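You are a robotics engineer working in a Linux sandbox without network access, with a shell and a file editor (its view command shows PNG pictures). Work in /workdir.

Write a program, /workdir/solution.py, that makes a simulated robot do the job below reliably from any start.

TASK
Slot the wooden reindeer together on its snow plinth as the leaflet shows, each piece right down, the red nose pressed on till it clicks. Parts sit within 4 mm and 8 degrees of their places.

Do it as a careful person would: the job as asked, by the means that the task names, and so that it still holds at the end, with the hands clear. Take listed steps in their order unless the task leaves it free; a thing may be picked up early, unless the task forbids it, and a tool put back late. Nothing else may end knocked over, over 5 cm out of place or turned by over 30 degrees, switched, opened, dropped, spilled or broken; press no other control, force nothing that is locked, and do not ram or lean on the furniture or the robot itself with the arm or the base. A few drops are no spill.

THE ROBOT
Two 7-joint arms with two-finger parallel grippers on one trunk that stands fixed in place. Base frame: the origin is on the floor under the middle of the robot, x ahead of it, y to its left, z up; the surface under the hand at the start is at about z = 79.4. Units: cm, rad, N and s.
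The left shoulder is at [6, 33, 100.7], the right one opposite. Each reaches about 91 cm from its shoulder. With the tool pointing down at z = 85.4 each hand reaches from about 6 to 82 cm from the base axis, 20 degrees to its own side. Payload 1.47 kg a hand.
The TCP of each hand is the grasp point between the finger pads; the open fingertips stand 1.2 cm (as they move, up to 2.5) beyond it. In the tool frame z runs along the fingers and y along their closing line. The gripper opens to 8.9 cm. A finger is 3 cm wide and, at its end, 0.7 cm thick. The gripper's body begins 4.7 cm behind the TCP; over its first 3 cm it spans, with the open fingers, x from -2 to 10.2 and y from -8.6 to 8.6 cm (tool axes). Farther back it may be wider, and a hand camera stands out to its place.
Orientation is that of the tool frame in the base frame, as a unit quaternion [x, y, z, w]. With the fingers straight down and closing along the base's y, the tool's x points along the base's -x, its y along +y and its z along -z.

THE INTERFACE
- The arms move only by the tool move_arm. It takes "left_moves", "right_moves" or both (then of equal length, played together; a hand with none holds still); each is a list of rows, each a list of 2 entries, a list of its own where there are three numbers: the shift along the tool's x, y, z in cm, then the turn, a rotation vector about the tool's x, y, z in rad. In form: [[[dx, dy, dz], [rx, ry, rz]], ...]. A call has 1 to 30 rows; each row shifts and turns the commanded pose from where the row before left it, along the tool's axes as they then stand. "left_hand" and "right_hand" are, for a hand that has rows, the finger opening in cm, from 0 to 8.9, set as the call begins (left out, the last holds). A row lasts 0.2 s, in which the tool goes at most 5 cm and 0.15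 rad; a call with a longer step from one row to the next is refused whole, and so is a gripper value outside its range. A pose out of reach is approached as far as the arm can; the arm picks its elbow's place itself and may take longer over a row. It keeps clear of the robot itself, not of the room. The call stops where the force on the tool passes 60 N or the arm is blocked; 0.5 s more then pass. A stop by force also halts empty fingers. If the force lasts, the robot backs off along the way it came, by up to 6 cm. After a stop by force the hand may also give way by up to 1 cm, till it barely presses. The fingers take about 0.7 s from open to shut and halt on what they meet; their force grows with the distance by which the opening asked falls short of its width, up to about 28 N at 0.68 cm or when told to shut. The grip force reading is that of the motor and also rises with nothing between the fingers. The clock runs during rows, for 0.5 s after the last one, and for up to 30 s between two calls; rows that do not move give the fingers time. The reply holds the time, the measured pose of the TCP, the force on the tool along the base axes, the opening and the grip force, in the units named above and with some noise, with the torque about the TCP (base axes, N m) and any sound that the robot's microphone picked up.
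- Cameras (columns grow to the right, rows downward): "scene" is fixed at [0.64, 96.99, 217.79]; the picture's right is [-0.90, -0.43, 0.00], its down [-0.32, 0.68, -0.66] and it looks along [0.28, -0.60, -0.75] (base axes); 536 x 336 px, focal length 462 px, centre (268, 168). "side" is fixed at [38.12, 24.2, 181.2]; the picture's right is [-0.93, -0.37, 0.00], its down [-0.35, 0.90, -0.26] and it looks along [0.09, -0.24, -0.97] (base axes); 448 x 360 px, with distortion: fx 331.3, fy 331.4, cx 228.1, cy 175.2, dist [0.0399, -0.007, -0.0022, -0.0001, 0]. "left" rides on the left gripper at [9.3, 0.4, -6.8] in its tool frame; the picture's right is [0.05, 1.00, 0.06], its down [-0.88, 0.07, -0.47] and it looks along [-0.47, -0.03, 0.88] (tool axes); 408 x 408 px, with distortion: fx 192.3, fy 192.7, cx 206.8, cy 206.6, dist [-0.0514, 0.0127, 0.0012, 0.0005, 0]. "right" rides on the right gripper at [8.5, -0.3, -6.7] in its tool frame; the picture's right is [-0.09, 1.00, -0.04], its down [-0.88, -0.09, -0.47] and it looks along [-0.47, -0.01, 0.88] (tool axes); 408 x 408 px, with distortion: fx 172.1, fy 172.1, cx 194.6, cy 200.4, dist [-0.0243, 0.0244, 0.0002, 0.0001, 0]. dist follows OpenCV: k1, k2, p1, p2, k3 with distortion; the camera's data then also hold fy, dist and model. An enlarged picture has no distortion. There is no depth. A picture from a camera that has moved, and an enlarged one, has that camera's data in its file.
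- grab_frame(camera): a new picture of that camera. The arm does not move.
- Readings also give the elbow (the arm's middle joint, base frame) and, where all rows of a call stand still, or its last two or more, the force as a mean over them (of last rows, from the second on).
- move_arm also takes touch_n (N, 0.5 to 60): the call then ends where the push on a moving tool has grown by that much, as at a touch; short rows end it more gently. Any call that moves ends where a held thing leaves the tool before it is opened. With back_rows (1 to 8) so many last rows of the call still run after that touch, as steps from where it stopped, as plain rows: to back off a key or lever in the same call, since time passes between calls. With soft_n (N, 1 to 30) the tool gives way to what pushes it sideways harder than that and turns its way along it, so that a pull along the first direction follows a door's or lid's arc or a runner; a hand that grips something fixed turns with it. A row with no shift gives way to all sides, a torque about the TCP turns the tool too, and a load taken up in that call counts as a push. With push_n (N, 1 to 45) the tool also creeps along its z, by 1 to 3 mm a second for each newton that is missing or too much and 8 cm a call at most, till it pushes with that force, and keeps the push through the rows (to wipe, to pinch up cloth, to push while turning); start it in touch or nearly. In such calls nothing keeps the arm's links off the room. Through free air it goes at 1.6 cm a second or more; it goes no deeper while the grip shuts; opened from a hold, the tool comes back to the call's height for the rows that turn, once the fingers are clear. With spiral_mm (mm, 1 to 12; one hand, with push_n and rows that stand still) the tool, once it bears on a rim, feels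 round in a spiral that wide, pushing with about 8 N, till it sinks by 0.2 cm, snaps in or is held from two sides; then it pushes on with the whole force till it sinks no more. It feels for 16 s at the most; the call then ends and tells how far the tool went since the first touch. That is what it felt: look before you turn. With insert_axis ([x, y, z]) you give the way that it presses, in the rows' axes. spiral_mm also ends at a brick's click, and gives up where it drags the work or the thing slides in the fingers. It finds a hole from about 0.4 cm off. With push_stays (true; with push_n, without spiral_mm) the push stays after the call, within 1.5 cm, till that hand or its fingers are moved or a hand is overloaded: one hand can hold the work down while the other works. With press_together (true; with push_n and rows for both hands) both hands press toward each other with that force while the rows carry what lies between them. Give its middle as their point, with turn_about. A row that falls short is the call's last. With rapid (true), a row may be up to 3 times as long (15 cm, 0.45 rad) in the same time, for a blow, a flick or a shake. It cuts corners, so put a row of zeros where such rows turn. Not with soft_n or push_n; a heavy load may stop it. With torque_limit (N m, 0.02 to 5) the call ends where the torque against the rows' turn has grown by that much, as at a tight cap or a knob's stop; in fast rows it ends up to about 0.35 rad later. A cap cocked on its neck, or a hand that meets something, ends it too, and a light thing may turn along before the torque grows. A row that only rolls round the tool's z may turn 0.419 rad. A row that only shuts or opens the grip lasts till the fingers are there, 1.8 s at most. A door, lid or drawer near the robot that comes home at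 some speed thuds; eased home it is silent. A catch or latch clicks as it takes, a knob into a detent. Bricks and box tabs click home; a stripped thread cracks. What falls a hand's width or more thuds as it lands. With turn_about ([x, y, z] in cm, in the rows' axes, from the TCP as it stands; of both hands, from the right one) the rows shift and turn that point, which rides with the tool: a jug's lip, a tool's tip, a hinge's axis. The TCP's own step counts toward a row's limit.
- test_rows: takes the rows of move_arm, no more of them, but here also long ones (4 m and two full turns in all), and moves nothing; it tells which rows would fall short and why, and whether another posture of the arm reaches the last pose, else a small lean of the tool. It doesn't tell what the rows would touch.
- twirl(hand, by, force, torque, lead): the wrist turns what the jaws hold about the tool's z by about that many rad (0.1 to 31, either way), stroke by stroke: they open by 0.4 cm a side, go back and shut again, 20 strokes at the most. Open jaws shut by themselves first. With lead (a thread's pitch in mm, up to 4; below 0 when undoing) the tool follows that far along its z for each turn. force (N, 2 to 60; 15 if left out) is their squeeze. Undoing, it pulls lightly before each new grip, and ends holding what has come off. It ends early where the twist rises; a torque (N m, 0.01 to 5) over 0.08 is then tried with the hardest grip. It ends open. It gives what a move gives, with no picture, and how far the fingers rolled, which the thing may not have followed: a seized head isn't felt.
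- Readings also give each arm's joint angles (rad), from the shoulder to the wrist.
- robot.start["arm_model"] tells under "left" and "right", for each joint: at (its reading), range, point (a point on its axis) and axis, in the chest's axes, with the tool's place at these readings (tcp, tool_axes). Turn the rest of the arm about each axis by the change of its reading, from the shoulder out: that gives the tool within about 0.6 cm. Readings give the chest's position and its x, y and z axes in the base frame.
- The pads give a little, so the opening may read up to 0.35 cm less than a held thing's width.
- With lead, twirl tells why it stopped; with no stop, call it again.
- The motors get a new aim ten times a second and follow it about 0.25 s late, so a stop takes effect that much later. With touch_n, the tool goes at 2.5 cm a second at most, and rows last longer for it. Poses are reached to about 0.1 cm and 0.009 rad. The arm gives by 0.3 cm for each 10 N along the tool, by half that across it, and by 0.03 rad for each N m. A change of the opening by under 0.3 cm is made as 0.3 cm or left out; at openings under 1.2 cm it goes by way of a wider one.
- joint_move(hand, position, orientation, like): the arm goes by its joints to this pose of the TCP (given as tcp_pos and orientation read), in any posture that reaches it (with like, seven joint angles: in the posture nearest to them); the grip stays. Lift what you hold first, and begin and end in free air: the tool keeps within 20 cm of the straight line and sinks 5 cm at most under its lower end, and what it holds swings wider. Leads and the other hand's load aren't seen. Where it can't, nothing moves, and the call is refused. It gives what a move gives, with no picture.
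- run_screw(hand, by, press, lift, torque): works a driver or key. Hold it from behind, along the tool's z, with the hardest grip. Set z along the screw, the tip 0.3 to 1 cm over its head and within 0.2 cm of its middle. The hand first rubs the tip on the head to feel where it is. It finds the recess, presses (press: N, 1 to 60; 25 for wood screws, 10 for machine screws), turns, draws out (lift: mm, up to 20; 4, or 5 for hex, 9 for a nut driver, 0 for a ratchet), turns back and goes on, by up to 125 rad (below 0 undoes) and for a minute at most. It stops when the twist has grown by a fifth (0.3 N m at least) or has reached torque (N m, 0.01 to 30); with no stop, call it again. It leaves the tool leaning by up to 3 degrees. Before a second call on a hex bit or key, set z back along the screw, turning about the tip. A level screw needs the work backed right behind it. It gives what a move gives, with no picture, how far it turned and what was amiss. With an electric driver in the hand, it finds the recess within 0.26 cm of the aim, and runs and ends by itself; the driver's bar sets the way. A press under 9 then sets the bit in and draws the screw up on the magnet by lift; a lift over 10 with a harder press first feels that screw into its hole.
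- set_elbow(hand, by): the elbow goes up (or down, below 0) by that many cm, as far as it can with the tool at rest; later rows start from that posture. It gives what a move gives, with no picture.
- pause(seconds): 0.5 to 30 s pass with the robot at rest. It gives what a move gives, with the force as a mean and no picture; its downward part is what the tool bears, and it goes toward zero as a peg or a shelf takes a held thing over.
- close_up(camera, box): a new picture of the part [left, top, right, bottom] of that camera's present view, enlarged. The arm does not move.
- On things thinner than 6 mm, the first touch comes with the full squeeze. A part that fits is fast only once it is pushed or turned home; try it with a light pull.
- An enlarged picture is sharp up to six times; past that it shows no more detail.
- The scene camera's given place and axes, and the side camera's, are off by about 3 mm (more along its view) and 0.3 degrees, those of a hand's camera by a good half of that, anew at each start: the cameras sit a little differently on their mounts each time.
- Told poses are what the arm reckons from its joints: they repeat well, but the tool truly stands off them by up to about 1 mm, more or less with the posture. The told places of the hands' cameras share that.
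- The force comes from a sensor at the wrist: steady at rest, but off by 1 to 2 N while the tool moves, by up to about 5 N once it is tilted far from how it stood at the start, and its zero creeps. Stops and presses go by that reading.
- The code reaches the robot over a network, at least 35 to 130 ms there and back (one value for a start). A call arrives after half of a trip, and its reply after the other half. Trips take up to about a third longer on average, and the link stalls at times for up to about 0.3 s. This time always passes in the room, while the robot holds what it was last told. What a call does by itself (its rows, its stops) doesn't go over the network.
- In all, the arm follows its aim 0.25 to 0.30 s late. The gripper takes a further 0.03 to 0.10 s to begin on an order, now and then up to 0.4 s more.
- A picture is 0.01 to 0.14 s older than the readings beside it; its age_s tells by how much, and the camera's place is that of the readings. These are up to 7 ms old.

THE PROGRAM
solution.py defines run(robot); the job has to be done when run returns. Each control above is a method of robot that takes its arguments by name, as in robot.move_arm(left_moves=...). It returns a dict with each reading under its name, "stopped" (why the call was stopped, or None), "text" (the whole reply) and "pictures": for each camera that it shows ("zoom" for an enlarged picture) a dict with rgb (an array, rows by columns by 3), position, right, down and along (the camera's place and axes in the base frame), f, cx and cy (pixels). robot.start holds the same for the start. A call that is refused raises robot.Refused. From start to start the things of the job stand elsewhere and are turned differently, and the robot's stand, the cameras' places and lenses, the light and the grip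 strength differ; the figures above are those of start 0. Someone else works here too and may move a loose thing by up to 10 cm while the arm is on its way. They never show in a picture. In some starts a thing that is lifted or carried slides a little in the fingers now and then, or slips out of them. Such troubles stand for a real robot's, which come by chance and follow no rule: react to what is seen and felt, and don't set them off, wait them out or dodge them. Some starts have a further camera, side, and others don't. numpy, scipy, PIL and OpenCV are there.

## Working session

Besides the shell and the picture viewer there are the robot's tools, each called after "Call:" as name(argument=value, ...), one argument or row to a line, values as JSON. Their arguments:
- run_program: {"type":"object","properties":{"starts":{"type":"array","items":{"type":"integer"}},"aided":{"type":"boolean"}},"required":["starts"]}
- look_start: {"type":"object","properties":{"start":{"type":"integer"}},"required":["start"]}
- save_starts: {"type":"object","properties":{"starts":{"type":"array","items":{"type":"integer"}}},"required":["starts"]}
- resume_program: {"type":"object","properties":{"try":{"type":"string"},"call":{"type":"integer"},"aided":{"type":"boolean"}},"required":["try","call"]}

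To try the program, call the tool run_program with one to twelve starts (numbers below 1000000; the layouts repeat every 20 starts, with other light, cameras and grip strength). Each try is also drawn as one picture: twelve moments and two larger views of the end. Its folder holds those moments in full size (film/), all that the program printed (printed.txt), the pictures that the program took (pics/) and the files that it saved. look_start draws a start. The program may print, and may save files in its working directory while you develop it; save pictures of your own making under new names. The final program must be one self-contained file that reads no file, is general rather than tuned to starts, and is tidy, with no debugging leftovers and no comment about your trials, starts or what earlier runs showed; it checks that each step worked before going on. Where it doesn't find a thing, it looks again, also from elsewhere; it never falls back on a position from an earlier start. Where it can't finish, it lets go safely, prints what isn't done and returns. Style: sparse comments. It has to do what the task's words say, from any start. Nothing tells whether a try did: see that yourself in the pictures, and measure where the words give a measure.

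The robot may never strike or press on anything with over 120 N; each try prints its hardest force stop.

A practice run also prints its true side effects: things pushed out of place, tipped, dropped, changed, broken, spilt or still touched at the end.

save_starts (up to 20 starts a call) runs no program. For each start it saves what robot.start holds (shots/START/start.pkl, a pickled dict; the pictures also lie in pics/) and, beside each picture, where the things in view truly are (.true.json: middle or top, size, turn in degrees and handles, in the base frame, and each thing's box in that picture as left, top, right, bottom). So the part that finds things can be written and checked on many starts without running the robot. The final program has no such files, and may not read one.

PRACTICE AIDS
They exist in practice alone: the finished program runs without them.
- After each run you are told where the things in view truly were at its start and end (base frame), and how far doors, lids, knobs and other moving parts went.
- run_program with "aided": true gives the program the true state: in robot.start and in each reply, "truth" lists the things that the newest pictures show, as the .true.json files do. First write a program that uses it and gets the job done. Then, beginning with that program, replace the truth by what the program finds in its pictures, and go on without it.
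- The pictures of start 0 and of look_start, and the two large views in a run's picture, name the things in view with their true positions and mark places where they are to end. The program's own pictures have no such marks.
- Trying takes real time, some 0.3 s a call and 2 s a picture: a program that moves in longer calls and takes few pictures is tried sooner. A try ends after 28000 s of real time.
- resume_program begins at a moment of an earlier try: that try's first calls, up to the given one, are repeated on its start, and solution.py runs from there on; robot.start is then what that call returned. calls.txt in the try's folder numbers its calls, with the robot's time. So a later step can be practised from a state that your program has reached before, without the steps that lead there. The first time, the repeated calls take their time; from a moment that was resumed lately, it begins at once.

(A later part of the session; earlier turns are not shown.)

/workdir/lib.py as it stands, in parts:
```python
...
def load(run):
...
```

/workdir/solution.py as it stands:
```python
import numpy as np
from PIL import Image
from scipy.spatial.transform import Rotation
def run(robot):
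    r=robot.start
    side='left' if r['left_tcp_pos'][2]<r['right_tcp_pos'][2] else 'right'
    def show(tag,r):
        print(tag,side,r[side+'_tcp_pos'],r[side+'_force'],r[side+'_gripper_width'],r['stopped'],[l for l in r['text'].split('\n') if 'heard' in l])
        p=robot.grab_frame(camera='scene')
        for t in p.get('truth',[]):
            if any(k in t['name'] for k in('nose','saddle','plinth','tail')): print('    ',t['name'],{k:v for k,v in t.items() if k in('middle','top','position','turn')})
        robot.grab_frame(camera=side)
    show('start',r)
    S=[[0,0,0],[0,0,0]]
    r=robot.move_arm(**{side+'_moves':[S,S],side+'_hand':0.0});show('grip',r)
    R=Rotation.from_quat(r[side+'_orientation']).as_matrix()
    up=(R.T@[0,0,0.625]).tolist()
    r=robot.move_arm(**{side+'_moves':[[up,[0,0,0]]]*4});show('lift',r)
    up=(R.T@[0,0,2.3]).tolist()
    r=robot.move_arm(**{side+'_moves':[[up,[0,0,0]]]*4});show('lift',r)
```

Call:
resume_program(
  try="050_start306",
  call=306,
  aided=true,
)

```text
start 306: the program ran to its end; ended at 508 s after 11 calls; force stops 0; side effects: deer board is still touched; picture: runs/051_start306/film.png
truly, at the start (base frame, cm): pair of legs middle [71.6, 18.0, 71.6], turned -17.0 degrees; pair of legs middle [66.9, 10.4, 71.6], turned 175.0 degrees; reindeer rib middle [65.3, 23.7, 68.8], turned 55.0 degrees; reindeer rib middle [59.0, 14.8, 68.8], turned 55.0 degrees; red saddle middle [55.1, 24.2, 69.1], turned 55.0 degrees; white tail middle [30.3, -7.0, 68.7], turned 62.0 degrees; pair of ears middle [26.7, -17.1, 67.7], turned 66.0 degrees; pair of antlers middle [35.2, -17.6, 70.6], turned 55.0 degrees; reindeer body middle [44.4, -24.0, 71.5], turned -124.0 degrees; red nose middle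 [31.2, -1.4, 66.9], turned 3.0 degrees; reindeer leaflet middle [65.4, -20.4, 77.6], turned -124.0 degrees; beeswax candle middle [44.0, -50.5, 70.2], turned -172.0 degrees; snow plinth middle [52.0, -1.5, 66.9], turned -125.0 degrees; reindeer board middle [48.1, 0.1, 66.3], turned -125.0 degrees; brass candle cup middle [37.1, -49.7, 67.7], turned -179.0 degrees; beeswax candle middle [49.6, -59.1, 70.2], turned -141.0 degrees
truly, at the end (base frame, cm): pair of legs middle [54.3, 1.6, 80.2], turned -35.0 degrees; pair of legs middle [48.9, -6.0, 78.3], turned 145.0 degrees; reindeer rib middle [65.0, 23.2, 81.7], turned 55.0 degrees; reindeer rib middle [58.8, 14.5, 79.5], turned 55.0 degrees; red saddle middle [54.8, 23.7, 81.2], turned 55.0 degrees; white tail middle [30.3, -6.7, 73.1], turned 62.0 degrees; pair of ears middle [26.9, -16.5, 70.1], turned 65.0 degrees; pair of antlers middle [35.1, -17.5, 73.5], turned 55.0 degrees; reindeer body middle [49.5, -5.7, 85.7], turned -125.0 degrees; red nose middle [46.9, 9.0, 75.7], turned 179.0 degrees; reindeer board middle [48.3, 0.6, 73.6], turned -125.0 degrees; snow plinth middle [52.1, -1.2, 74.2], turned -125.0 degrees; reindeer leaflet middle [65.4, -20.4, 77.6], turned -124.0 degrees
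start left [52.65, 20.83, 68.78] [0.5, 0.3, -0.5] 3.04 None []
     red saddle {}
     white tail {}
     red nose {}
     snow plinth {}
grip left [52.64, 20.84, 68.79] [-1.1, 1.6, 2.0] 1.91 None []
     red saddle {}
     white tail {}
     red nose {}
     snow plinth {}
lift left [52.56, 20.81, 71.18] [-0.4, -1.4, -11.3] 1.91 None []
     red saddle {}
     white tail {}
     red nose {}
     snow plinth {}
lift left [52.53, 20.83, 80.33] [-1.0, -0.8, -12.1] 1.91 None []
     red saddle {}
     white tail {}
     red nose {}
     snow plinth {}
```

```bash
cd /workdir; cp final_v2.py solution.py; cp -r src src_bak8; export OMP_NUM_THREADS=1; cat > f9.py <<'EOF'
import pickle,glob,numpy as np,sys
out=[]
for f in sorted(glob.glob('runs/04[0-9]_start*/log.pkl')):
    try: C=pickle.load(open(f,'rb'))['calls']
    except Exception as e: continue
    for i,c in enumerate(C[2:],2):
        a=c['arguments'];s=c['side'];p=C[i-1]
        if c['control']=='move_arm' and p['side']==s and p['arguments'].get(s+'_hand')==0.0 and len(p['arguments'].get(s+'_moves',[]))==2 and p['width']>0.3 and len(a[s+'_moves'])==4 and abs(c['T'][2,3]-p['T'][2,3]-2.5)<0.4:
            out.append((f[5:18],c['t'],p['width'],C[i-2]['force'][2],p['force'][2],c['force'][2],np.linalg.norm(p['force'][:2]),np.linalg.norm(c['force'][:2])))
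A=np.array([o[2:] for o in out]);print(len(A))
np.set_printoptions(precision=1,suppress=True)
for n,v in (('before grip',A[:,1]),('after grip',A[:,2]),('after lift',A[:,3]),('lift-before',A[:,3]-A[:,1]),('lift-grip',A[:,3]-A[:,2]),('side grip',A[:,4]),('side lift',A[:,5])): print(n,np.percentile(v,[0,1,5,50,95,99,100]))
for o in sorted(out,key=lambda o:o[5])[:8]: print(o)
EOF
python3 f9.py; cat src/a_head.py src/k_grasp.py; sed -n 1,400p src/e_model.py | grep -n "def \|^class \|^[A-Z_, ]* = "
```

```text
452
before grip [-0.9 -0.8 -0.5  0.1  0.7  1.   3.8]
after grip [-0.9 -0.8 -0.5  0.1  0.8  1.7  4.1]
after lift [-1.3 -1.1 -0.9 -0.2  0.4  0.6  0.9]
lift-before [-3.6 -0.9 -0.8 -0.3  0.1  0.5  0.6]
lift-grip [-3.9 -1.8 -1.  -0.3  0.1  0.3  0.6]
side grip [0.  0.1 0.1 0.4 1.2 1.9 2.4]
side lift [0.  0.  0.1 0.4 1.  1.7 2.1]
('041_start160/', 191.8, 0.64, np.float64(-0.9), np.float64(-0.8), np.float64(-1.3), np.float64(0.5385164807134505), np.float64(0.1))
('049_start212/', 220.6, 0.6, np.float64(-0.3), np.float64(-0.4), np.float64(-1.2), np.float64(0.28284271247461906), np.float64(0.6708203932499369))
('041_start151/', 174.7, 0.52, np.float64(-0.2), np.float64(0.7), np.float64(-1.1), np.float64(0.5), np.float64(0.223606797749979))
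('042_start161/', 181.1, 0.59, np.float64(-0.4), np.float64(-0.4), np.float64(-1.1), np.float64(1.044030650891055), np.float64(0.9))
('042_start177/', 203.5, 0.6, np.float64(-0.5), np.float64(-0.3), np.float64(-1.1), np.float64(0.2), np.float64(0.6082762530298219))
('049_start212/', 591.0, 0.6, np.float64(-0.7), np.float64(-0.7), np.float64(-1.1), np.float64(0.7), np.float64(0.5))
('049_start213/', 570.4, 0.59, np.float64(-0.9), np.float64(-0.7), np.float64(-1.1), np.float64(0.28284271247461906), np.float64(0.1))
('041_start156/', 571.6, 0.65, np.float64(-0.5), np.float64(-0.9), np.float64(-1.0), np.float64(0.8544003745317532), np.float64(0.7280109889280517))
"""Slots the wooden reindeer together on its plinth, in the leaflet's order."""
import heapq
import re
from collections import namedtuple
from contextlib import suppress
from copy import copy
from itertools import compress, islice, product

import cv2
import numpy as np
from scipy.ndimage import gaussian_filter1d
from scipy.spatial.distance import cdist
from scipy.spatial.transform import Rotation

UP = np.array([0.0, 0.0, 1.0])
OPEN = 8.9
STILL = [[0.0, 0.0, 0.0], [0.0, 0.0, 0.0]]
CANT = 0.035  # how far the fingers may tilt a part that stands in its holder
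SAG = 5.0  # how far a hand may sink in a move by the joints
STAND_OFF, TAKE_OVER = 14.0, 2.6  # distance and opening of a hand that is about to take a part from the other
NUDGES = [(0, 0), (0, 0), (0.06, 0), (-0.06, 0), (0, 0.018), (0, -0.018), (0.12, 0), (-0.12, 0)]  # aside, twist
STANDING, LYING, LEANING = range(3)  # how far a search goes
TRIES = 8


class Trouble(Exception):
    """A step could not be done."""


class Lost(Trouble):
    """A part is not where it was thought to be."""


class Gone(Trouble):
    """A part is nowhere to be found."""


# ---------------------------------------------------------------- poses

def unit(v):
    v = np.asarray(v, float)
    return v / np.maximum(np.linalg.norm(v, axis=-1, keepdims=True), 1e-12)


def rot(vector):
    return cv2.Rodrigues(np.asarray(vector, float))[0]


def rotvec(R):
    return Rotation.from_matrix(R[:3, :3]).as_rotvec()


def pose(p=(0, 0, 0), R=None):
    T = np.eye(4)
    T[:3, 3] = p
    if R is not None:
        T[:3, :3] = R
    return T


def inverse(T):
    return np.linalg.inv(T)


def apply(T, points):
    return np.asarray(points, float) @ T[:3, :3].T + T[:3, 3]


def shifted(T, by):
    return pose(T[:3, 3] + by, T[:3, :3])


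def raised(T, height):
    return shifted(T, UP * max(0.0, height - T[2, 3]))


def between(A, B, share):
    return pose(A[:3, 3] + share * (B[:3, 3] - A[:3, 3]), A[:3, :3] @ rot(share * rotvec(inverse(A) @ B)))


def apart(A, B):
    return np.linalg.norm(A[:3, 3] - B[:3, 3]), np.linalg.norm(rotvec(inverse(A) @ B))


def pointing(z, x_hint):
    z = unit(z)
    x = unit(x_hint - z * (x_hint @ z))
    return np.column_stack([x, np.cross(z, x), z])


def heading(angle):
    return np.array([np.cos(angle), np.sin(angle), 0.0])


def spiral(count):
    """Directions spread evenly all round."""
    z, angle = np.linspace(-1, 1, count + 2)[1:-1], np.arange(count) * 2.39996
    return np.c_[np.sqrt(1 - z * z) * np.cos(angle), np.sqrt(1 - z * z) * np.sin(angle), z]


# ---------------------------------------------------------------- grasps

# hand: the tool's pose in the part's axes; wide and loose: the openings before the grip and after it.
Grasp = namedtuple('Grasp', 'cost by hand width wide loose')
PAD = 1.5


def face_grasps(part):
    """Grips on the two faces of a plate, with the fingers leaning in its plane."""
    cells = part.plate.area * part.stretch
    balance, width = cells[:, 0].mean(), THICK * part.stretch[0]
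    grasps = []
    for lean in (0.0, 0.25, -0.25, 0.5, -0.5, 0.8, -0.8, 1.15, -1.15, 1.55, -1.55, 2.3, -2.3, np.pi):
        side, ahead = np.array([np.cos(lean), 0, np.sin(lean)]), np.array([np.sin(lean), 0, -np.cos(lean)])
        across, along = cells @ side[::2], cells @ ahead[::2]
        for offset in np.arange(np.ceil(across.min() * 3), across.max() * 3) / 3:
            under = np.abs(across - offset) < PAD
            for depth in along[under].min() + np.array([0.9, 1.3, 1.7, 2.2, 2.8, 3.5]):
                pad = cells[under & (along < depth)]
                area, lever = 0.09 * len(pad), abs(pad[:, 0].mean() - balance)
                if area < 1.5 or lever > 3.5:
                    continue
                cost = 3 / area + 0.2 * lever / np.sqrt(pad.var(0).sum()) + 0.6 * abs(lean)
                place = offset * side + (depth - fingertip(width)) * ahead
                grasps += [Grasp(cost, 'faces', pose(place, pointing(ahead, sign * side)), width, 2.0, 1.3)
                           for sign in (-1, 1)]
    return grasps


def pinches(across, along, middle, reach):
    """Where pads that reach so far to either side of `middle` can pinch an outline: low, high, flaw."""
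    away = np.abs(along - middle)
    core = np.sort(across[away < 0.6 * reach])
    for run in np.split(core, np.flatnonzero(np.diff(core) > 1.6) + 1) + [core]:
        if len(run) < 2 or not 0.9 < run[-1] - run[0] < 8.6:
            continue
        near = (across > run[0] - 1.2) & (across < run[-1] + 1.2)
        slants, touches, ends = [], [], []
        for sign, end in ((-1, run[0]), (1, run[-1])):
            out = sign * (across - end)
            most = out[near & (away < reach)].max()
            slants.append(2.5 * (out[near & (away < reach + 0.4)].max() - most))
            touches.append(along[near & (away < reach) & (out > most - 0.05)])
            ends.append(end + sign * most)
        skew = max(0, touches[0].min() - touches[1].max(), touches[1].min() - touches[0].max()) / np.ptp(ends)
        if max(slants) < 0.3 and skew < 0.12 and np.ptp(ends) < 8.6:
            yield ends[0], ends[1], sum(slants) + 3 * skew, np.concatenate(touches).mean()


def edge_grasps(part):
    """Grips on two cut edges of a plate that lies on its side. A leaning finger grips with its corner."""
    cells = part.plate.area * part.stretch
    points = np.vstack([part.plate.points * part.stretch, cells])
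    down = np.array([0, -np.sign(part.T[2, 1]), 0])
    grasps = []
    for angle in np.arange(0, np.pi - 0.01, np.pi / 18):
        closing, strip = np.array([np.cos(angle), 0, np.sin(angle)]), np.array([-np.sin(angle), 0, np.cos(angle)])
        across, along = points @ closing[::2], points @ strip[::2]
        for middle in np.arange(along.min(), along.max(), 0.3):
            for reach, leans in ((PAD - 0.2, [0.0]), (0.5, [0.45, -0.45, 0.75, -0.75])):
                for low, high, flaw, touch in set(pinches(across, along, middle, reach)):
                    width, centre = high - low, closing * (low + high) / 2
                    lever = np.linalg.norm((centre + touch * strip)[::2] - cells.mean(0))
                    for lean in leans:
                        ahead = np.cos(lean) * down + np.sin(lean) * strip
                        side = np.cos(lean) * strip - np.sin(lean) * down
                        # the middle of the pad's rounded corner, or of its end
                        corner = centre + middle * strip + (THICK / 2 * part.stretch[0] - 0.08 - 0.35) * down
                        place = corner + np.sign(lean) * (PAD - 0.3) * side - (fingertip(width) - 0.35) * ahead
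                        cost = 1.5 + 2 * flaw + 0.2 * lever + max(0, width - 7.6)
                        grasps += [Grasp(cost, 'edges', pose(place, pointing(ahead, sign * side)), width,
                                         min(width + 1.0, OPEN), min(width + 0.8, OPEN)) for sign in (-1, 1)]
    return grasps


def ball_grasps(part):
    """Grips on the nose's equator."""
    radius, grasps = NOSE_RADIUS * part.stretch[0], []
    for spin, lean in product(np.arange(24) * np.pi / 12, np.arange(-3, 4) * 0.3):
        R = rot(UP * spin) @ pointing(-UP, heading(0)) @ rot([0, lean, 0])
        for aside in (0.0, 0.45, -0.45, 0.9, -0.9):
            place = UP * NOSE_FLAT * part.stretch[1] - R @ [aside, 0, fingertip(2 * radius) - 0.55]
            grasps.append(Grasp(1.2 * abs(lean) + 0.6 * abs(aside), 'ball', pose(place, R), 2 * radius,
                                2 * radius + 1.2, 2 * radius + 0.8))
    return grasps


def grasps_of(part):
    if part.kind == 'nose':
        grasps = ball_grasps(part)
    else:
        flatness = abs(part.T[2, 1])
        grasps = (face_grasps(part) if flatness < 0.93 else []) + (edge_grasps(part) if flatness > 0.4 else [])
    return sorted((g for g in grasps if (part.T @ g.hand)[2, 2] < -0.35), key=lambda g: g.cost)


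def way_in(T):
    """The direction, about upward, along which the open fingers come and go."""
    return unit(UP - T[2, 1] * T[:3, 1])


def room(T, opening, way, points):
    """The hand's least clearance on its way to T."""
    points = points[np.linalg.norm(points - apply(T, [2, 0, -12]), axis=1) < 28]
    least = hand_clearance(T, opening, points)
    for back in (1.0, 2.2, 3.6, 5.2, 7.5):
        if least > 0:
            least = min(least, hand_clearance(shifted(T, back * way), opening, points))
    return least


2:HOLDERS = [(-19, 5.5, 7.8), (-31, 5.5, 7.8), (22.25, 5.5, 17.9), (-19, -4, 6.0), (-31, -4, 6.0), (-25, -13.5, 6.8),
4:PEG, CLEARING = np.array([7.0, -13.5, 0.8]), np.array([-4.0, -12.5, 0.0])
5:HOLDER_WIDE, HOLDER_HIGH = 2.1, 1.2
6:BOARD = (-37.0, 39.0, -19.0, 10.0)
7:BOARD_THICK = 0.9
8:ZONES, MIDDLE_ZONE = [(-36, -14, -16, 9), (4, 37, -20, 8)], (-14, 14, -22, 8)
9:OUTER_ZONES = [(4, 37, 2, 22), (-36, 4, 2, 22), (30, 50, -24, 12), (-52, -30, -24, 12)]
10:SEARCH_ORDER = ['body', 'legs', 'legs', 'antlers', 'saddle', 'nose', 'rib', 'rib', 'ears', 'tail']
14:STEPS = [Step('front legs', 'legs', LEG_X, 0.6, 1.2, 1.2), Step('hind legs', 'legs', -LEG_X, 0.6, 1.2, 1.2),
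21:def mirrored(half):
25:def rectangle(x, y, length, width):
29:class Plate:
32:    CELL = 0.02
35:    def __init__(self, loops, thick=THICK, lying=False, spacing=0.16):
59:    def on_faces(self, flat):
63:    def shadows(corners):
68:    def covers(self, points):
73:    def hides(self, eye, points):
83:    def face_points(self, eye):
87:    def edges(self, eye):
110:class Ball:
118:    def __init__(self):
123:    def shadows(corners):
126:    def hides(self, eye, points):
130:    def face_points(self, eye):
134:    def edges(self, eye):
142:def box_span(points, way, low, high):
148:def holder(length):
155:def make_plates():
167:class Thing:
170:    def __init__(self, kind, plate, stretch, T=None):
174:    def scale(self):
178:    def shaping(self):
182:    def A(self):
185:    def at(self, points):
189:    def middle(self):
192:    def outline(self):
195:    def cloud(self):
198:    def overlap(self, other):
203:    def hides(self, eye, points):
208:def fingertip(opening):
213:def hand_boxes(opening):
227:def hand_points(opening, across=2):
233:def hand_hides(T, opening, eye, points):
243:def hand_clearance(T, opening, points):
253:def hand_lowest(T, opening):
```

```bash
cd /workdir; cat src/n_scout.py; cat ed.py lib.py; sed -n 1,60p t4.py
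```

```text
# ---------------------------------------------------------------- finding everything

class Scout(Bench):
    def find_plinth(self):
        found = [oval for data in self.robot.start['pictures'].values() for oval in ovals(Picture(data))]
        high = max(arm.T[2, 3] for arm in self.arms)
        for x, y in ((38, 22), (46, 16), (32, 16), (52, 30)):
            for arm in sorted(self.arms, key=lambda a: a.out * a.T[1, 3]):
                T = pose([x, arm.out * y, high], pointing(-UP, heading(np.pi)))
                q = arm.chain.posture(T)[0]
                if q is not None:
                    arm.jump(T, q)
            if match_ovals(found) is None:
                for camera in self.robot.start['pictures']:
                    found += ovals(Picture(self.robot.grab_frame(camera=camera)['pictures'][camera]))
            if match_ovals(found) is not None:
                self.plinth.T, self.stretch[:] = match_ovals(found)
                self.board.T = self.plinth.T
                return
        raise Trouble('the plinth was not found')

    def photograph(self, arm, zone):
        """Three pictures of a zone of the board."""
        grid = np.meshgrid(np.linspace(*zone[:2], 4), np.linspace(*zone[2:], 3), [0, 8])
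        points = self.board.at(np.stack(grid, -1).reshape(-1, 3))
        u, v = np.clip(np.mean(zone[:2]), -26, 26), np.clip(np.mean(zone[2:]), -14, 4)
        return [self.look_from(arm, points, [u + arm.out * aside, v - back, high])
                for aside, back, high in ((0, 3, 38), (12, 19, 32), (-12, 19, 32))]

    def survey(self):
        """Finds the plinth and the parts, the kit's stretch, and how the hand cameras truly sit."""
        self.find_plinth()
        rim, close, wide = self.plinth.outline(), [], []
        for arm, zone in zip(self.arms, ZONES):
            close.append(self.look_from(arm, rim, [-2 * arm.out, -9, 26]))
            R = pointing(-UP, self.board.T[:3, 0] * arm.out)
            if self.travel(arm, pose(self.board.at([-3 * arm.out, -2, 27]) - R @ arm.mount[:3, 3], R), rest=2):
                close.append(arm.look(rim, 0.8))
            close.append(self.look_from(arm, rim, [-24 * arm.out, -19, 22]))
            wide.append(self.photograph(arm, zone))

        plinth, level = self.plinth, [1, 1, 1, 0, 0, 0.05]
        plinth.T, self.stretch[:] = match_ovals([oval for p in close for oval in ovals(p)]) or (plinth.T, self.stretch)
        fit(close, [plinth], [plinth], [pose_knob([plinth], level), stretch_knob(self.stretch, [0.05, 0.03])],
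            (0.8, 0.5, 0.3))
        cameras = [mount_knob(arm) for arm in self.arms] + [place_knob(picture) for picture in close]
        traces = fit(close, [plinth], [plinth], [pose_knob([plinth], level), stretch_knob(self.stretch, [0.05, 0.03])]
                     + cameras)
        if agreement(traces) < 0.6:
            raise Trouble('the plinth was not recognised')
        self.board.T = plinth.T
        self.holders = [Thing('holder', holder(length), self.stretch, pose(self.board.at([u, v, 0]), plinth.T[:3, :3]))
                        for u, v, length in HOLDERS]
        for pictures, zone in zip(wide, ZONES):
            self.identify(pictures, zone, STANDING)
        found = [part for part in self.parts if part.T is not None and part.kind != 'nose']
        for part in found:
            self.settle(part)
        knobs = [pose_knob([part], [0.3, 0.3, 0.01, 0.01, 0.003, 0.05]) for part in found]
        knobs += [pose_knob([plinth], [0.1, 0.1, 0, 0, 0, 0.01])]
        knobs += [place_knob(picture) for picture in sum(wide, [])] + [stretch_knob(self.stretch, [0.01, 0.04])]
        traces = fit(close + sum(wide, []), found + [plinth], self.things(), knobs + cameras)
        note('survey', shot('survey', close + sum(wide, []), self.things()), self.stretch * 100, [(p.kind, round(float(agreement(traces, p)), 2)) for p in found], [a.correction[:3, 3] for a in self.arms])  #D

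    def guesses(self, part, evidence, zone, extent):
        """Batches of poses to try, the likeliest kind of pose first, each with how far off they may be."""
        if part.kind == 'nose':
            places = red_balls(evidence, self.things([part]), NOSE_RADIUS * self.stretch[0])
            mouths = [place - UP * NOSE_FLAT * self.stretch[1] for place in places if place[2] < self.level + 4]
            yield [pose(mouth, self.board.T[:3, :3]) for mouth in mouths], [0.5, 0.5, 0.5, 0, 0, 0]
            return
        # the second scan also counts the pixels of the holders, behind which a small part can all but vanish
        scan, rescan = (Scan(part, evidence, self.things(but), self.board, np.add(zone, [-6, 6, -6, 6]))
                        for but in ([part], [part] + self.holders))
        upright, anyhow = [0.5, 0.5, 0.1, 0.03, 0.01, 0.1], [0.7, 0.7, 0.7, 0.2, 0.2, 0.2]
        yield [thing.T for thing, (u, v, _) in zip(self.holders, HOLDERS)
               if zone[0] < u < zone[1] and zone[2] < v < zone[3] and part.kind != 'body'], upright
        if part.kind in self.last_seen:
            last = self.last_seen[part.kind]
            frame = pose(last.middle)
            yield [frame @ nudge @ inverse(frame) @ last.T for nudge in nudges(12, [0.8] * 3 + [0.3] * 3)], anyhow
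        for poses in (scan.standing, rescan.standing):
            yield [T for score, T in poses() if score > 0.3], upright
        for poses in [scan.lying, rescan.lying] * (extent >= LYING) + [scan.leaning] * (extent >= LEANING):
            yield [T for score, T in poses() if score > 0.2], anyhow

    def merit(self, part, traces):
        """How well the pictures bear out a pose. Edges seen end-on, or those of another thing, prove nothing."""
        shown = sorted(agreement([trace]) for trace in traces)
        if len(shown) < 2 or shown[-2] < 0.5:
            return 0.0
        if part.kind != 'nose':
            faces = [t for t in traces if abs(unit(t.picture.T[:3, 3] - part.middle) @ part.T[:3, 1]) > 0.2]
            sunk = sum(part.overlap(other) for other in [self.board, *self.things([part])] if other.kind != 'nose')
            if all(agreement([t]) < 0.6 for t in faces) or sunk > 0.3:
                return 0.0
        return agreement(traces, least=len(part.plate.points))

    def locate(self, part, evidence, zone, extent):
        best, pictures = (0.7, None), [e.picture for e in evidence]
        for poses, spread in self.guesses(part, evidence, zone, extent):
            for part.T in poses:
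                traces = fit(pictures, [part], self.things(), [pose_knob([part], spread, pose(part.middle))],
                             (spread[0], 0.45, 0.3, 0.15, 0.08))
                match = (self.merit(part, traces), part.T)
                if match[0] > 0.88:
                    best = match
                    break
                # a middling match has to hold up in an enlarged picture
                if match[0] > best[0] + 0.01 and self.confirm(part, [pictures[-1].arm.look(part.outline(), 1.0)]):
                    best = match
            if best[0] > 0.78:
                break
        part.T = best[1]
        if part.T is not None: note('found' if not extent else 'FOUND', part.kind, best[0], apply(inverse(self.board.T), part.middle), 'y', self.board.T[:3, :3].T @ part.T[:3, 1], 'z', self.board.T[:3, :3].T @ part.T[:3, 2], off(part))  #D
        return part.T is not None

    def identify(self, pictures, zone, extent):
        """Looks in the pictures for each part whose place is not known."""
        evidence, absent = [Evidence(picture, self.board) for picture in pictures], set()
        for part in self.parts:
            if part.T is None and part.kind not in absent and not self.locate(part, evidence, zone, extent):
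                absent.add(part.kind)

    def nearer(self, point):
        return self.left if point[1] > 0 else self.right

    def search(self, kind):
        """Looks for a loose part of this kind, first where it was last seen, then all over the board and round it."""
        zones, places = [MIDDLE_ZONE, *ZONES], []
        if kind in self.last_seen:
            u, v = apply(inverse(self.board.T), self.last_seen[kind].middle)[:2] / self.stretch[0]
            places.append(((u - 12, u + 12, v - 12, min(v + 12, 14)), LEANING))
            zones.sort(key=lambda zone: abs(zone[0] + zone[1] - 2 * u))
        places += [(zone, LYING) for zone in zones + OUTER_ZONES]
        places += [(np.add(zone, [4, 4, 3, 3]), LEANING) for zone in zones]
        missing = [part for part in self.parts if part.kind == kind and part.T is None]
        for zone, extent in places:
            pictures = self.photograph(self.nearer(self.board.at([np.mean(zone[:2]), np.mean(zone[2:]), 0])), zone)
            for part in self.loose:
                if part.T is not None and not self.confirm(part, pictures):
                    self.lose(part)
            self.identify(pictures, zone, extent)
            note('search', kind, np.array(zone), shot('search', pictures, self.loose), usage())  #D
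            self.disturbed = False
            if all(part.T is not None for part in missing):
                return
        if all(part.T is None for part in self.loose if part.kind == kind):
            raise Gone('the %s was not found' % kind)

    def refind_plinth(self, pictures):
        """Looks for the plinth, with all that stands on it, round where it was."""
        whole, before = [self.plinth, *self.built], self.plinth.T
        u, v = apply(inverse(self.board.T), before[:3, 3])[:2] / self.stretch[0]
        scan = Scan(self.plinth, [Evidence(picture, self.board) for picture in pictures], self.things(whole),
                    self.board, (u - 13, u + 13, v - 13, v + 13))
        best = (0.6, before)
        for T in [before] + [T for _, T in scan.standing()]:
            self.set_plinth(T if T[:3, 0] @ before[:3, 0] > 0 else T @ pose(R=rot(UP * np.pi)))
            merit = agreement(fit(pictures, [self.plinth], self.things(), [pose_knob(whole, [1, 1, 0, 0, 0, 0.1])],
                                  (1.0, 0.6, 0.3, 0.15)))
            best = max(best, (merit, self.plinth.T), key=lambda v: v[0])
        self.set_plinth(best[1])
        note('refind', best[0], six(before, best[1]), shot('refind', pictures, [self.plinth]))  #D

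    def check_plinth(self, arm):
        before = self.plinth.T
        there = self.confirm(self.plinth, [arm.look()])
        self.plinth.T = before
        if not there:
            self.refind_plinth([hand.look() for hand in self.arms])

    def set_plinth(self, T):
        self.plinth.T = T
        for part, place in self.built.items():
            part.T = T @ place

    def settle(self, part):
        """Takes a part that is nearly upright or flat on the ground to be just so."""
        middle, points = part.middle, part.outline()
        if np.ptp(self.floor(points)) > 0 and part.kind != 'nose':
            return
        for axis in (part.T[:3, 2], part.T[:3, 1], -part.T[:3, 1]):
            if axis[2] > np.cos(0.05):
                part.T = pose(middle, rot(np.cross(axis, UP))) @ pose(-middle) @ part.T
        low = part.outline()[:, 2].min() - self.floor(middle)
        if abs(low) < 0.3:
            part.T = shifted(part.T, -low * UP)

    def confirm(self, part, pictures):
        """Refines a loose part's pose. False where the pictures show that it is no longer there."""
        before, frame = part.T, pose(part.middle)
        spread = [0.2, 0.2, 0.08] + ([0, 0, 0] if part.kind == 'nose' else [0.01, 0.01, 0.03])
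        traces = fit(pictures, [part], self.things(), [pose_knob([part], spread, frame)])
        note('confirm', part.kind, shot('confirm', pictures, [part]), agreement(traces), [t.count for t in traces], six(before, part.T))  #D
        if agreement(traces) > 0.5:
            return True
        part.T = before
        return sum(trace.count for trace in traces) < 20


def sub(f,*pairs):
    f='src/'+f+'.py' if '.' not in f else f
    s=open(f).read()
    for a,b in zip(pairs[::2],pairs[1::2]):
        assert s.count(a)==1,(f,s.count(a),a)
        s=s.replace(a,b)
    open(f,'w').write(s)
def span(f,a,b,new):
    f='src/'+f+'.py' if '.' not in f else f
    s=open(f).read();i=s.index(a);j=s.index(b,i+1) if b else len(s)
    open(f,'w').write(s[:i]+new+s[j:])
import glob,sys
NOW={}
def note(*a): print(*a)
def shot(*a): return ''
for _f in ['a_head','c_pic','b_arm']+sorted(x[4:-3] for x in glob.glob('src/[d-z]_*.py')):
    exec(compile(open(f'src/{_f}.py').read(),f'src/{_f}.py','exec'))
from util import *
import time
np.set_printoptions(precision=3,suppress=True,linewidth=200)
class FakeArm:
    def __init__(s,side): s.side=side; s.correction=np.eye(4); s.out=1 if side=='left' else -1
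def load(run):
    d=pickle.load(open(glob.glob(f'runs/{run}/log.pkl')[0],'rb'))
    arms={s:FakeArm(s) for s in('left','right')};P=[]
    for z in d['log']:
        T=z['told']
        p=Picture(dict(rgb=cv2.imdecode(z['jpg'],1),position=T[:3,3],right=T[:3,0],down=T[:3,1],along=T[:3,2],f=z['f'],cx=z['centre'][0]+.5,cy=z['centre'][1]+.5))
        p.arm=arms.get(z['side']);p.hands=z['hands'];p.tag=z['tag'];p.z=z;P.append(p)
    d['arms']=arms
    return d,P
def save(name,ims,cols=None,scale=1):
    cols=cols or len(ims);rows=[]
    for k in range(0,len(ims),cols):
        r=ims[k:k+cols];H=max(i.shape[0] for i in r)
        rows.append(np.hstack([np.pad(i,((0,H-i.shape[0]),(0,3),(0,0))) for i in r]))
    W=max(r.shape[1] for r in rows)
    im=np.vstack([np.pad(r,((0,3),(0,W-r.shape[1]),(0,0))) for r in rows])[...,::-1]
    if scale!=1: im=cv2.resize(im,None,fx=scale,fy=scale,interpolation=cv2.INTER_AREA)
    cv2.imwrite(name,im)
def draw(p,traces,k=2):
    im=cv2.resize(p.rgb,None,fx=k,fy=k,interpolation=cv2.INTER_CUBIC)
    for t in traces:
        if t.picture is not p: continue
        px=(t.lines()[0]+.5)*k-.5
        for q,h in zip(px,t.hits()): cv2.circle(im,tuple(np.round(q*16).astype(int)),12,(0,255,0) if h else (255,0,255),-1,cv2.LINE_AA,4)
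    return im
NAMES={'legs':'pair of legs','rib':'reindeer rib','saddle':'red saddle','tail':'white tail','ears':'pair of ears','antlers':'pair of antlers','body':'reindeer body','nose':'red nose','plinth':'snow plinth'}
def err(t,T):
    c=min(T[NAMES[t.kind]],key=lambda x:np.linalg.norm(t.middle-x['centre']))
    y=np.degrees(np.arctan2(t.T[1,0],t.T[0,0]))
    return (t.middle-c['centre']).round(2),round(float((y-c['yaw']+90)%180-90),1)
PL=make_plates()
def scene(d,P,k):
    F=d['fits'][k];st=F['stretch'].copy();hs=iter(HOLDERS)
    th=[Thing(kind,holder(next(hs)[2]) if kind=='holder' else PL[kind],st,T.copy()) for kind,T,_ in F['things']]
    tg=[t for t,f in zip(th,F['things']) if f[2]];pics=[]
    for n,T in F['pics']:
        p=P[n];p.arm=None;p.told=T;p.offset=np.zeros(3);pics.append(p)
    return F,pics,th,tg
def overlay(d,P,k,z=1.3):
    F,pics,th,tg=scene(d,P,k);out=[]
    for p in pics:
        tr=[t for t in(Trace(p,x,th) for x in tg) if t.count]
        for t in tr:t.search(.1)
        im=draw(p,tr,z);cv2.putText(im,'#%d'%k,(3,14),0,.5,(255,255,0),1);out.append(im)
    return out
def rectify(p,O,a,b,xr,yr,ppc=60,gamma=1.0,grid=1.0,polys=()):
    import rect as R_
    T=p.T;c=dict(rgb=p.rgb,position=T[:3,3],right=T[:3,0],down=T[:3,1],along=T[:3,2],f=p.f,cx=p.centre[0]+.5,cy=p.centre[1]+.5)
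    return R_.rect(c,O,a,b,xr,yr,ppc,gamma,grid,polys)
def six(A, B):
    D = inverse(A) @ B
    return np.r_[D[:3, 3], np.degrees(rotvec(D))]
def off(p): return ''
from lib import *
import lib
def off(p): return ''
lib.off=off
class FakeRobot:
    def __init__(s,n): s.start=start(n)
def rebuild(run,k,n=None):
    n=int(run.split('start')[1])%20 if n is None else n
    d,P=load(run);F,pics,th,tg=scene(d,P,k)
    b=Builder(FakeRobot(n));b.stretch[:]=F['stretch']
    F0=d['fits'][0];lv=lambda T:pose(T[:3,3],pointing(UP,T[:3,0]));b.board.T=lv(F0['things'][0][1]);b.plinth.T=lv(th[0].T)
    b.holders=[Thing('holder',t.plate,b.stretch,t.T) for t in th if t.kind=='holder']
    for t in th[10:]:
        p=next(p for p in b.parts if p.kind==t.kind and p.T is None);p.T=t.T
    b.truth=F['truth']
    return b,pics
def prebuild(b,n):
    for step in STEPS[len(b.built):n]:
        part=next(p for p in b.loose if p.kind==step.kind);part.T=b.seat(step);b.built[part]=inverse(b.plinth.T)@part.T
```

```bash
cd /workdir; cmp solution.py final_v2.py && echo same; diff -r src src_bak8 && echo srcsame; sed -n 25,257p src/e_model.py
```

```text
same
srcsame
def rectangle(x, y, length, width):
    return [(x + a * length / 2, y + b * width / 2) for a, b in ((-1, -1), (1, -1), (1, 1), (-1, 1))]


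class Plate:
    """Outlines (the first one anticlockwise, holes clockwise) drawn out along a third axis."""

    CELL = 0.02
    dark_cut, slack = 1, 1.0

    def __init__(self, loops, thick=THICK, lying=False, spacing=0.16):
        self.loops = [np.array(loop, float) for loop in loops]
        self.half = thick / 2
        self.frame = pose([0, 0, self.half]) if lying else pose(R=rot([np.pi / 2, 0, 0]))
        self.low = np.r_[self.loops[0].min(0), -self.half]
        self.high = np.r_[self.loops[0].max(0), self.half]
        points, tangents = [], []
        for loop in self.loops:
            for a, b in zip(loop, np.roll(loop, -1, 0)):
                n = max(1, int(round(np.linalg.norm(b - a) / spacing)))
                points.append(a + np.outer((np.arange(n) + 0.5) / n, b - a))
                tangents.append(np.tile(unit(b - a), (n, 1)))
        self.points, self.tangents = np.vstack(points), np.vstack(tangents)
        self.normals = self.tangents[:, ::-1] * [1, -1]
        self.origin = self.low[:2] - 0.1
        self.mask = np.zeros(np.ceil((self.high[:2] + 0.1 - self.origin) / self.CELL).astype(int)[::-1], np.uint8)
        cv2.fillPoly(self.mask, [np.round((v - self.origin) / self.CELL).astype(np.int32) for v in self.loops], 1)
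        depth = cv2.distanceTransform(self.mask, cv2.DIST_L2, 3)[7::15, 7::15] * self.CELL
        cells = np.argwhere(depth > 0)
        self.area = (cells[:, ::-1] * 15 + 7) * self.CELL + self.origin
        self.inner = self.area[depth[depth > 0] > 0.2]
        self.corners = self.on_faces(self.loops[0])
        self.surface = self.on_faces(np.vstack([self.loops[0], self.points[::2], self.inner[::5]]))

    def on_faces(self, flat):
        return np.vstack([np.c_[flat, np.full(len(flat), sign * self.half)] for sign in (-1, 1)])

    @staticmethod
    def shadows(corners):
        """Polygons that cover the plate in a picture, from its corners' pixels."""
        a, b = np.split(corners, 2)
        return [a, b, *np.stack([a, b, np.roll(b, 1, 0), np.roll(a, 1, 0)], 1)]

    def covers(self, points):
        cell = ((points[..., :2] - self.origin) / self.CELL + 0.5).astype(int)
        rows, columns = self.mask.shape
        return self.mask[np.clip(cell[..., 1], 0, rows - 1), np.clip(cell[..., 0], 0, columns - 1)] > 0

    def hides(self, eye, points):
        """Which points the plate hides from the eye, all in the plate's axes."""
        way = unit(eye - points)
        near, far = box_span(points, way, self.low, self.high)
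        near = np.maximum(near, 0.0)
        hit = far > near + 0.02
        steps = near[hit, None] + (far - near)[hit, None] * np.linspace(0.02, 0.98, 20)
        hit[hit] = self.covers(points[hit, None] + steps[..., None] * way[hit, None]).any(1)
        return hit

    def face_points(self, eye):
        flat = self.inner[::max(1, len(self.inner) // 150)]
        return np.c_[flat, np.full(len(flat), np.sign(eye[2]) * (self.half + 0.02))]

    def edges(self, eye):
        """Edge points facing the eye: place, tangent, outward way, whether the face (not the cut) lies inside."""
        cut = ((eye[:2] - self.points) * self.normals).sum(1) > 0
        found = []
        for sign in (-1, 1):
            face = sign * eye[2] > self.half + 0.05 * np.linalg.norm(eye - (self.low + self.high) / 2)
            keep = cut | face
            zero = np.zeros(keep.sum())
            out = np.c_[self.normals[keep], zero] if face else np.c_[zero, zero, zero + sign]
            found.append((np.c_[self.points[keep], zero + sign * self.half], np.c_[self.tangents[keep], zero],
                          out, zero + face, np.c_[self.normals[keep], zero + sign]))
        loop = self.loops[0]
        before, after = unit(loop - np.roll(loop, 1, 0)), unit(np.roll(loop, -1, 0) - loop)
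        shown = [((eye[:2] - loop) * t[:, ::-1] * [1, -1]).sum(1) > 0 for t in (before, after)]
        keep = (shown[0] != shown[1]) & (before[:, 0] * after[:, 1] > before[:, 1] * after[:, 0])
        zero = np.zeros(keep.sum())
        out = np.where(shown[0][:, None], before, -after)[keep]
        for level in (-0.5, 0.0, 0.5):
            found.append((np.c_[loop[keep], zero + level * self.half], np.c_[zero, zero, zero + 1],
                          np.c_[out, zero], zero, np.c_[unit(before - after)[keep], zero]))
        return [np.concatenate(column) for column in zip(*found)]


class Ball:
    """The nose, with the mouth of its hole at the origin. It answers the same questions as a plate."""

    dark_cut, slack = 0, 1.7
    frame = np.eye(4)
    centre = UP * NOSE_FLAT
    low, high = centre - NOSE_RADIUS, centre + NOSE_RADIUS

    def __init__(self):
        self.ways = spiral(80)
        self.points = self.corners = self.surface = np.maximum(self.centre + NOSE_RADIUS * self.ways, [-9, -9, 0])

    @staticmethod
    def shadows(corners):
        return [cv2.convexHull(corners)]

    def hides(self, eye, points):
        way, towards = unit(eye - points), self.centre - points
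        return ((towards * way).sum(1) > 0.12) & (np.linalg.norm(np.cross(towards, way), axis=1) < NOSE_RADIUS)

    def face_points(self, eye):
        facing = self.ways @ unit(eye - self.centre)
        return self.surface[(facing > 0.4) & (facing < 0.85) & (self.surface[:, 2] > 0.1)]

    def edges(self, eye):
        sight = unit(eye - self.centre)
        angles = np.linspace(0, 2 * np.pi, 48, endpoint=False)
        out = np.c_[np.cos(angles), np.sin(angles)] @ pointing(sight, np.cross(sight, [1.0, 0.1, 0.0]))[:, :2].T
        out = out[out[:, 2] * NOSE_RADIUS > 0.05 - NOSE_FLAT]
        return [self.centre + NOSE_RADIUS * out, np.cross(sight, out), out, np.ones(len(out)), out]


def box_span(points, way, low, high):
    way = np.where(np.abs(way) < 1e-9, 1e-9, way)
    a, b = (low - points) / way, (high - points) / way
    return np.minimum(a, b).max(-1), np.maximum(a, b).min(-1)


def holder(length):
    loops = [rectangle(0, 0, length, HOLDER_WIDE), rectangle(0, 0, length - 1.3, 0.8)[::-1]]
    plate = Plate(loops, HOLDER_HIGH, True, 0.3)
    plate.dark_cut = 0
    return plate


def make_plates():
    plates = {name: Plate([mirrored(half)]) for name, half in HALF_OUTLINES.items()}
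    plates['body'], plates['nose'] = Plate([BODY_OUTLINE]), Ball()
    angles = np.linspace(0, 2 * np.pi, 96, endpoint=False)
    holes = [rectangle(a * LEG_X, b * HOLE_Y, 0.8, 1.5)[::-1] for a in (-1, 1) for b in (-1, 1)]
    plates['plinth'] = Plate([np.c_[10.8 * np.cos(angles), 6 * np.sin(angles)]] + holes, PLINTH_HIGH, True)
    corners = [(BOARD[i], BOARD[j]) for i, j in ((0, 2), (1, 2), (1, 3), (0, 3))]
    plates['board'] = Plate([corners], BOARD_THICK, True, 0.3)
    plates['board'].frame = pose(-UP * BOARD_THICK / 2)
    return plates


class Thing:
    """A plate at a pose. `stretch` (level, upright) is shared by the whole kit."""

    def __init__(self, kind, plate, stretch, T=None):
        self.kind, self.plate, self.stretch, self.T = kind, plate, stretch, T

    @property
    def scale(self):
        return self.stretch[[0, 0, 1]]

    @property
    def shaping(self):
        return np.diag(np.r_[self.scale, 1]) @ self.plate.frame

    @property
    def A(self):
        return self.T @ self.shaping

    def at(self, points):
        return apply(self.T, np.asarray(points, float) * self.scale)

    @property
    def middle(self):
        return apply(self.A, (self.plate.low + self.plate.high) / 2)

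    def outline(self):
        return apply(self.A, self.plate.corners)

    def cloud(self):
        return apply(self.A, self.plate.surface)

    def overlap(self, other):
        """The share of this plate that lies within another."""
        points = apply(inverse(other.A) @ self.A, np.pad(self.plate.inner, ((0, 0), (0, 1))))
        return np.mean(other.plate.covers(points) & (np.abs(points[:, 2]) < other.plate.half))

    def hides(self, eye, points):
        back = inverse(self.A)
        return self.plate.hides(apply(back, eye), apply(back, points))


def fingertip(opening):
    """How far the fingertips stand beyond the TCP."""
    return np.interp(opening, [0, 2.5, 4.5, 6.5, 8.9], [2.5, 2.5, 2.35, 2.0, 1.2])


def hand_boxes(opening):
    """The hand as boxes (low corner, high corner) in the tool's axes."""
    w, tip = opening / 2, fingertip(opening)
    boxes = [((-2.4, -5.3, -8), (2.4, 5.3, -4.5)), ((-3.9, -5.5, -30), (3.9, 5.5, -8)),
             ((-5.0, -2.0, -11), (0, 2.0, -6.0)), ((3, -0.9, -12), (8, 0.9, -7.8)),
             ((7.2, -2.0, -10.8), (11.8, 2.0, -5.6))]
    finger = [(1.35, 0.7, 0, 4.0), (1.55, 0.7, 0.2, 4.0), (0.95, 1.25, 0.9, 4.0), (1.6, 1.7, 3.9, 7.5),
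              (1.0, 2.9, 4.7, 7.5), (1.0, 4.1, 5.6, 8.0), (1.0, min(5.4, 8.6 - w), 6.5, 9.5)]
    for half, thick, start, end in finger:
        boxes += [((-half, w, tip - end), (half, w + thick, tip - start)),
                  ((-half, -w - thick, tip - end), (half, -w, tip - start))]
    return np.array(boxes)


def hand_points(opening, across=2):
    shares = np.stack(np.meshgrid(np.linspace(0, 1, across), [0, 0.5, 1], [0, 0.35, 0.7, 1]), -1).reshape(-1, 1, 3)
    boxes = hand_boxes(opening)
    return (boxes[:, 0] + shares * (boxes[:, 1] - boxes[:, 0])).reshape(-1, 3)


def hand_hides(T, opening, eye, points):
    points = apply(inverse(T), points)
    way = apply(inverse(T), eye) - points
    length = np.linalg.norm(way, axis=1)
    boxes = hand_boxes(opening)[:, :, None]
    near, far = box_span(points, way / length[:, None], boxes[:, 0] - [0.15, 0.03, 0.15],
                         boxes[:, 1] + [0.15, 0.03, 0.15])
    return ((far > np.maximum(near, 0)) & (far < length - 3)).any(0)


def hand_clearance(T, opening, points):
    points = apply(inverse(T), points)
    points = points[(np.abs(points - [3, 0, -12]) < [11, 11, 17]).all(1)]
    if not len(points):
        return 2.0
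    boxes = hand_boxes(opening)[:, :, None]
    gap = np.maximum(boxes[:, 0] - points, points - boxes[:, 1])
    return min(2.0, (np.linalg.norm(np.maximum(gap, 0), axis=2) + np.minimum(gap.max(2), 0)).min())


def hand_lowest(T, opening):
    boxes = hand_boxes(opening)
    return T[2, 3] + (boxes * T[2, :3]).min(1).sum(1).min()
```

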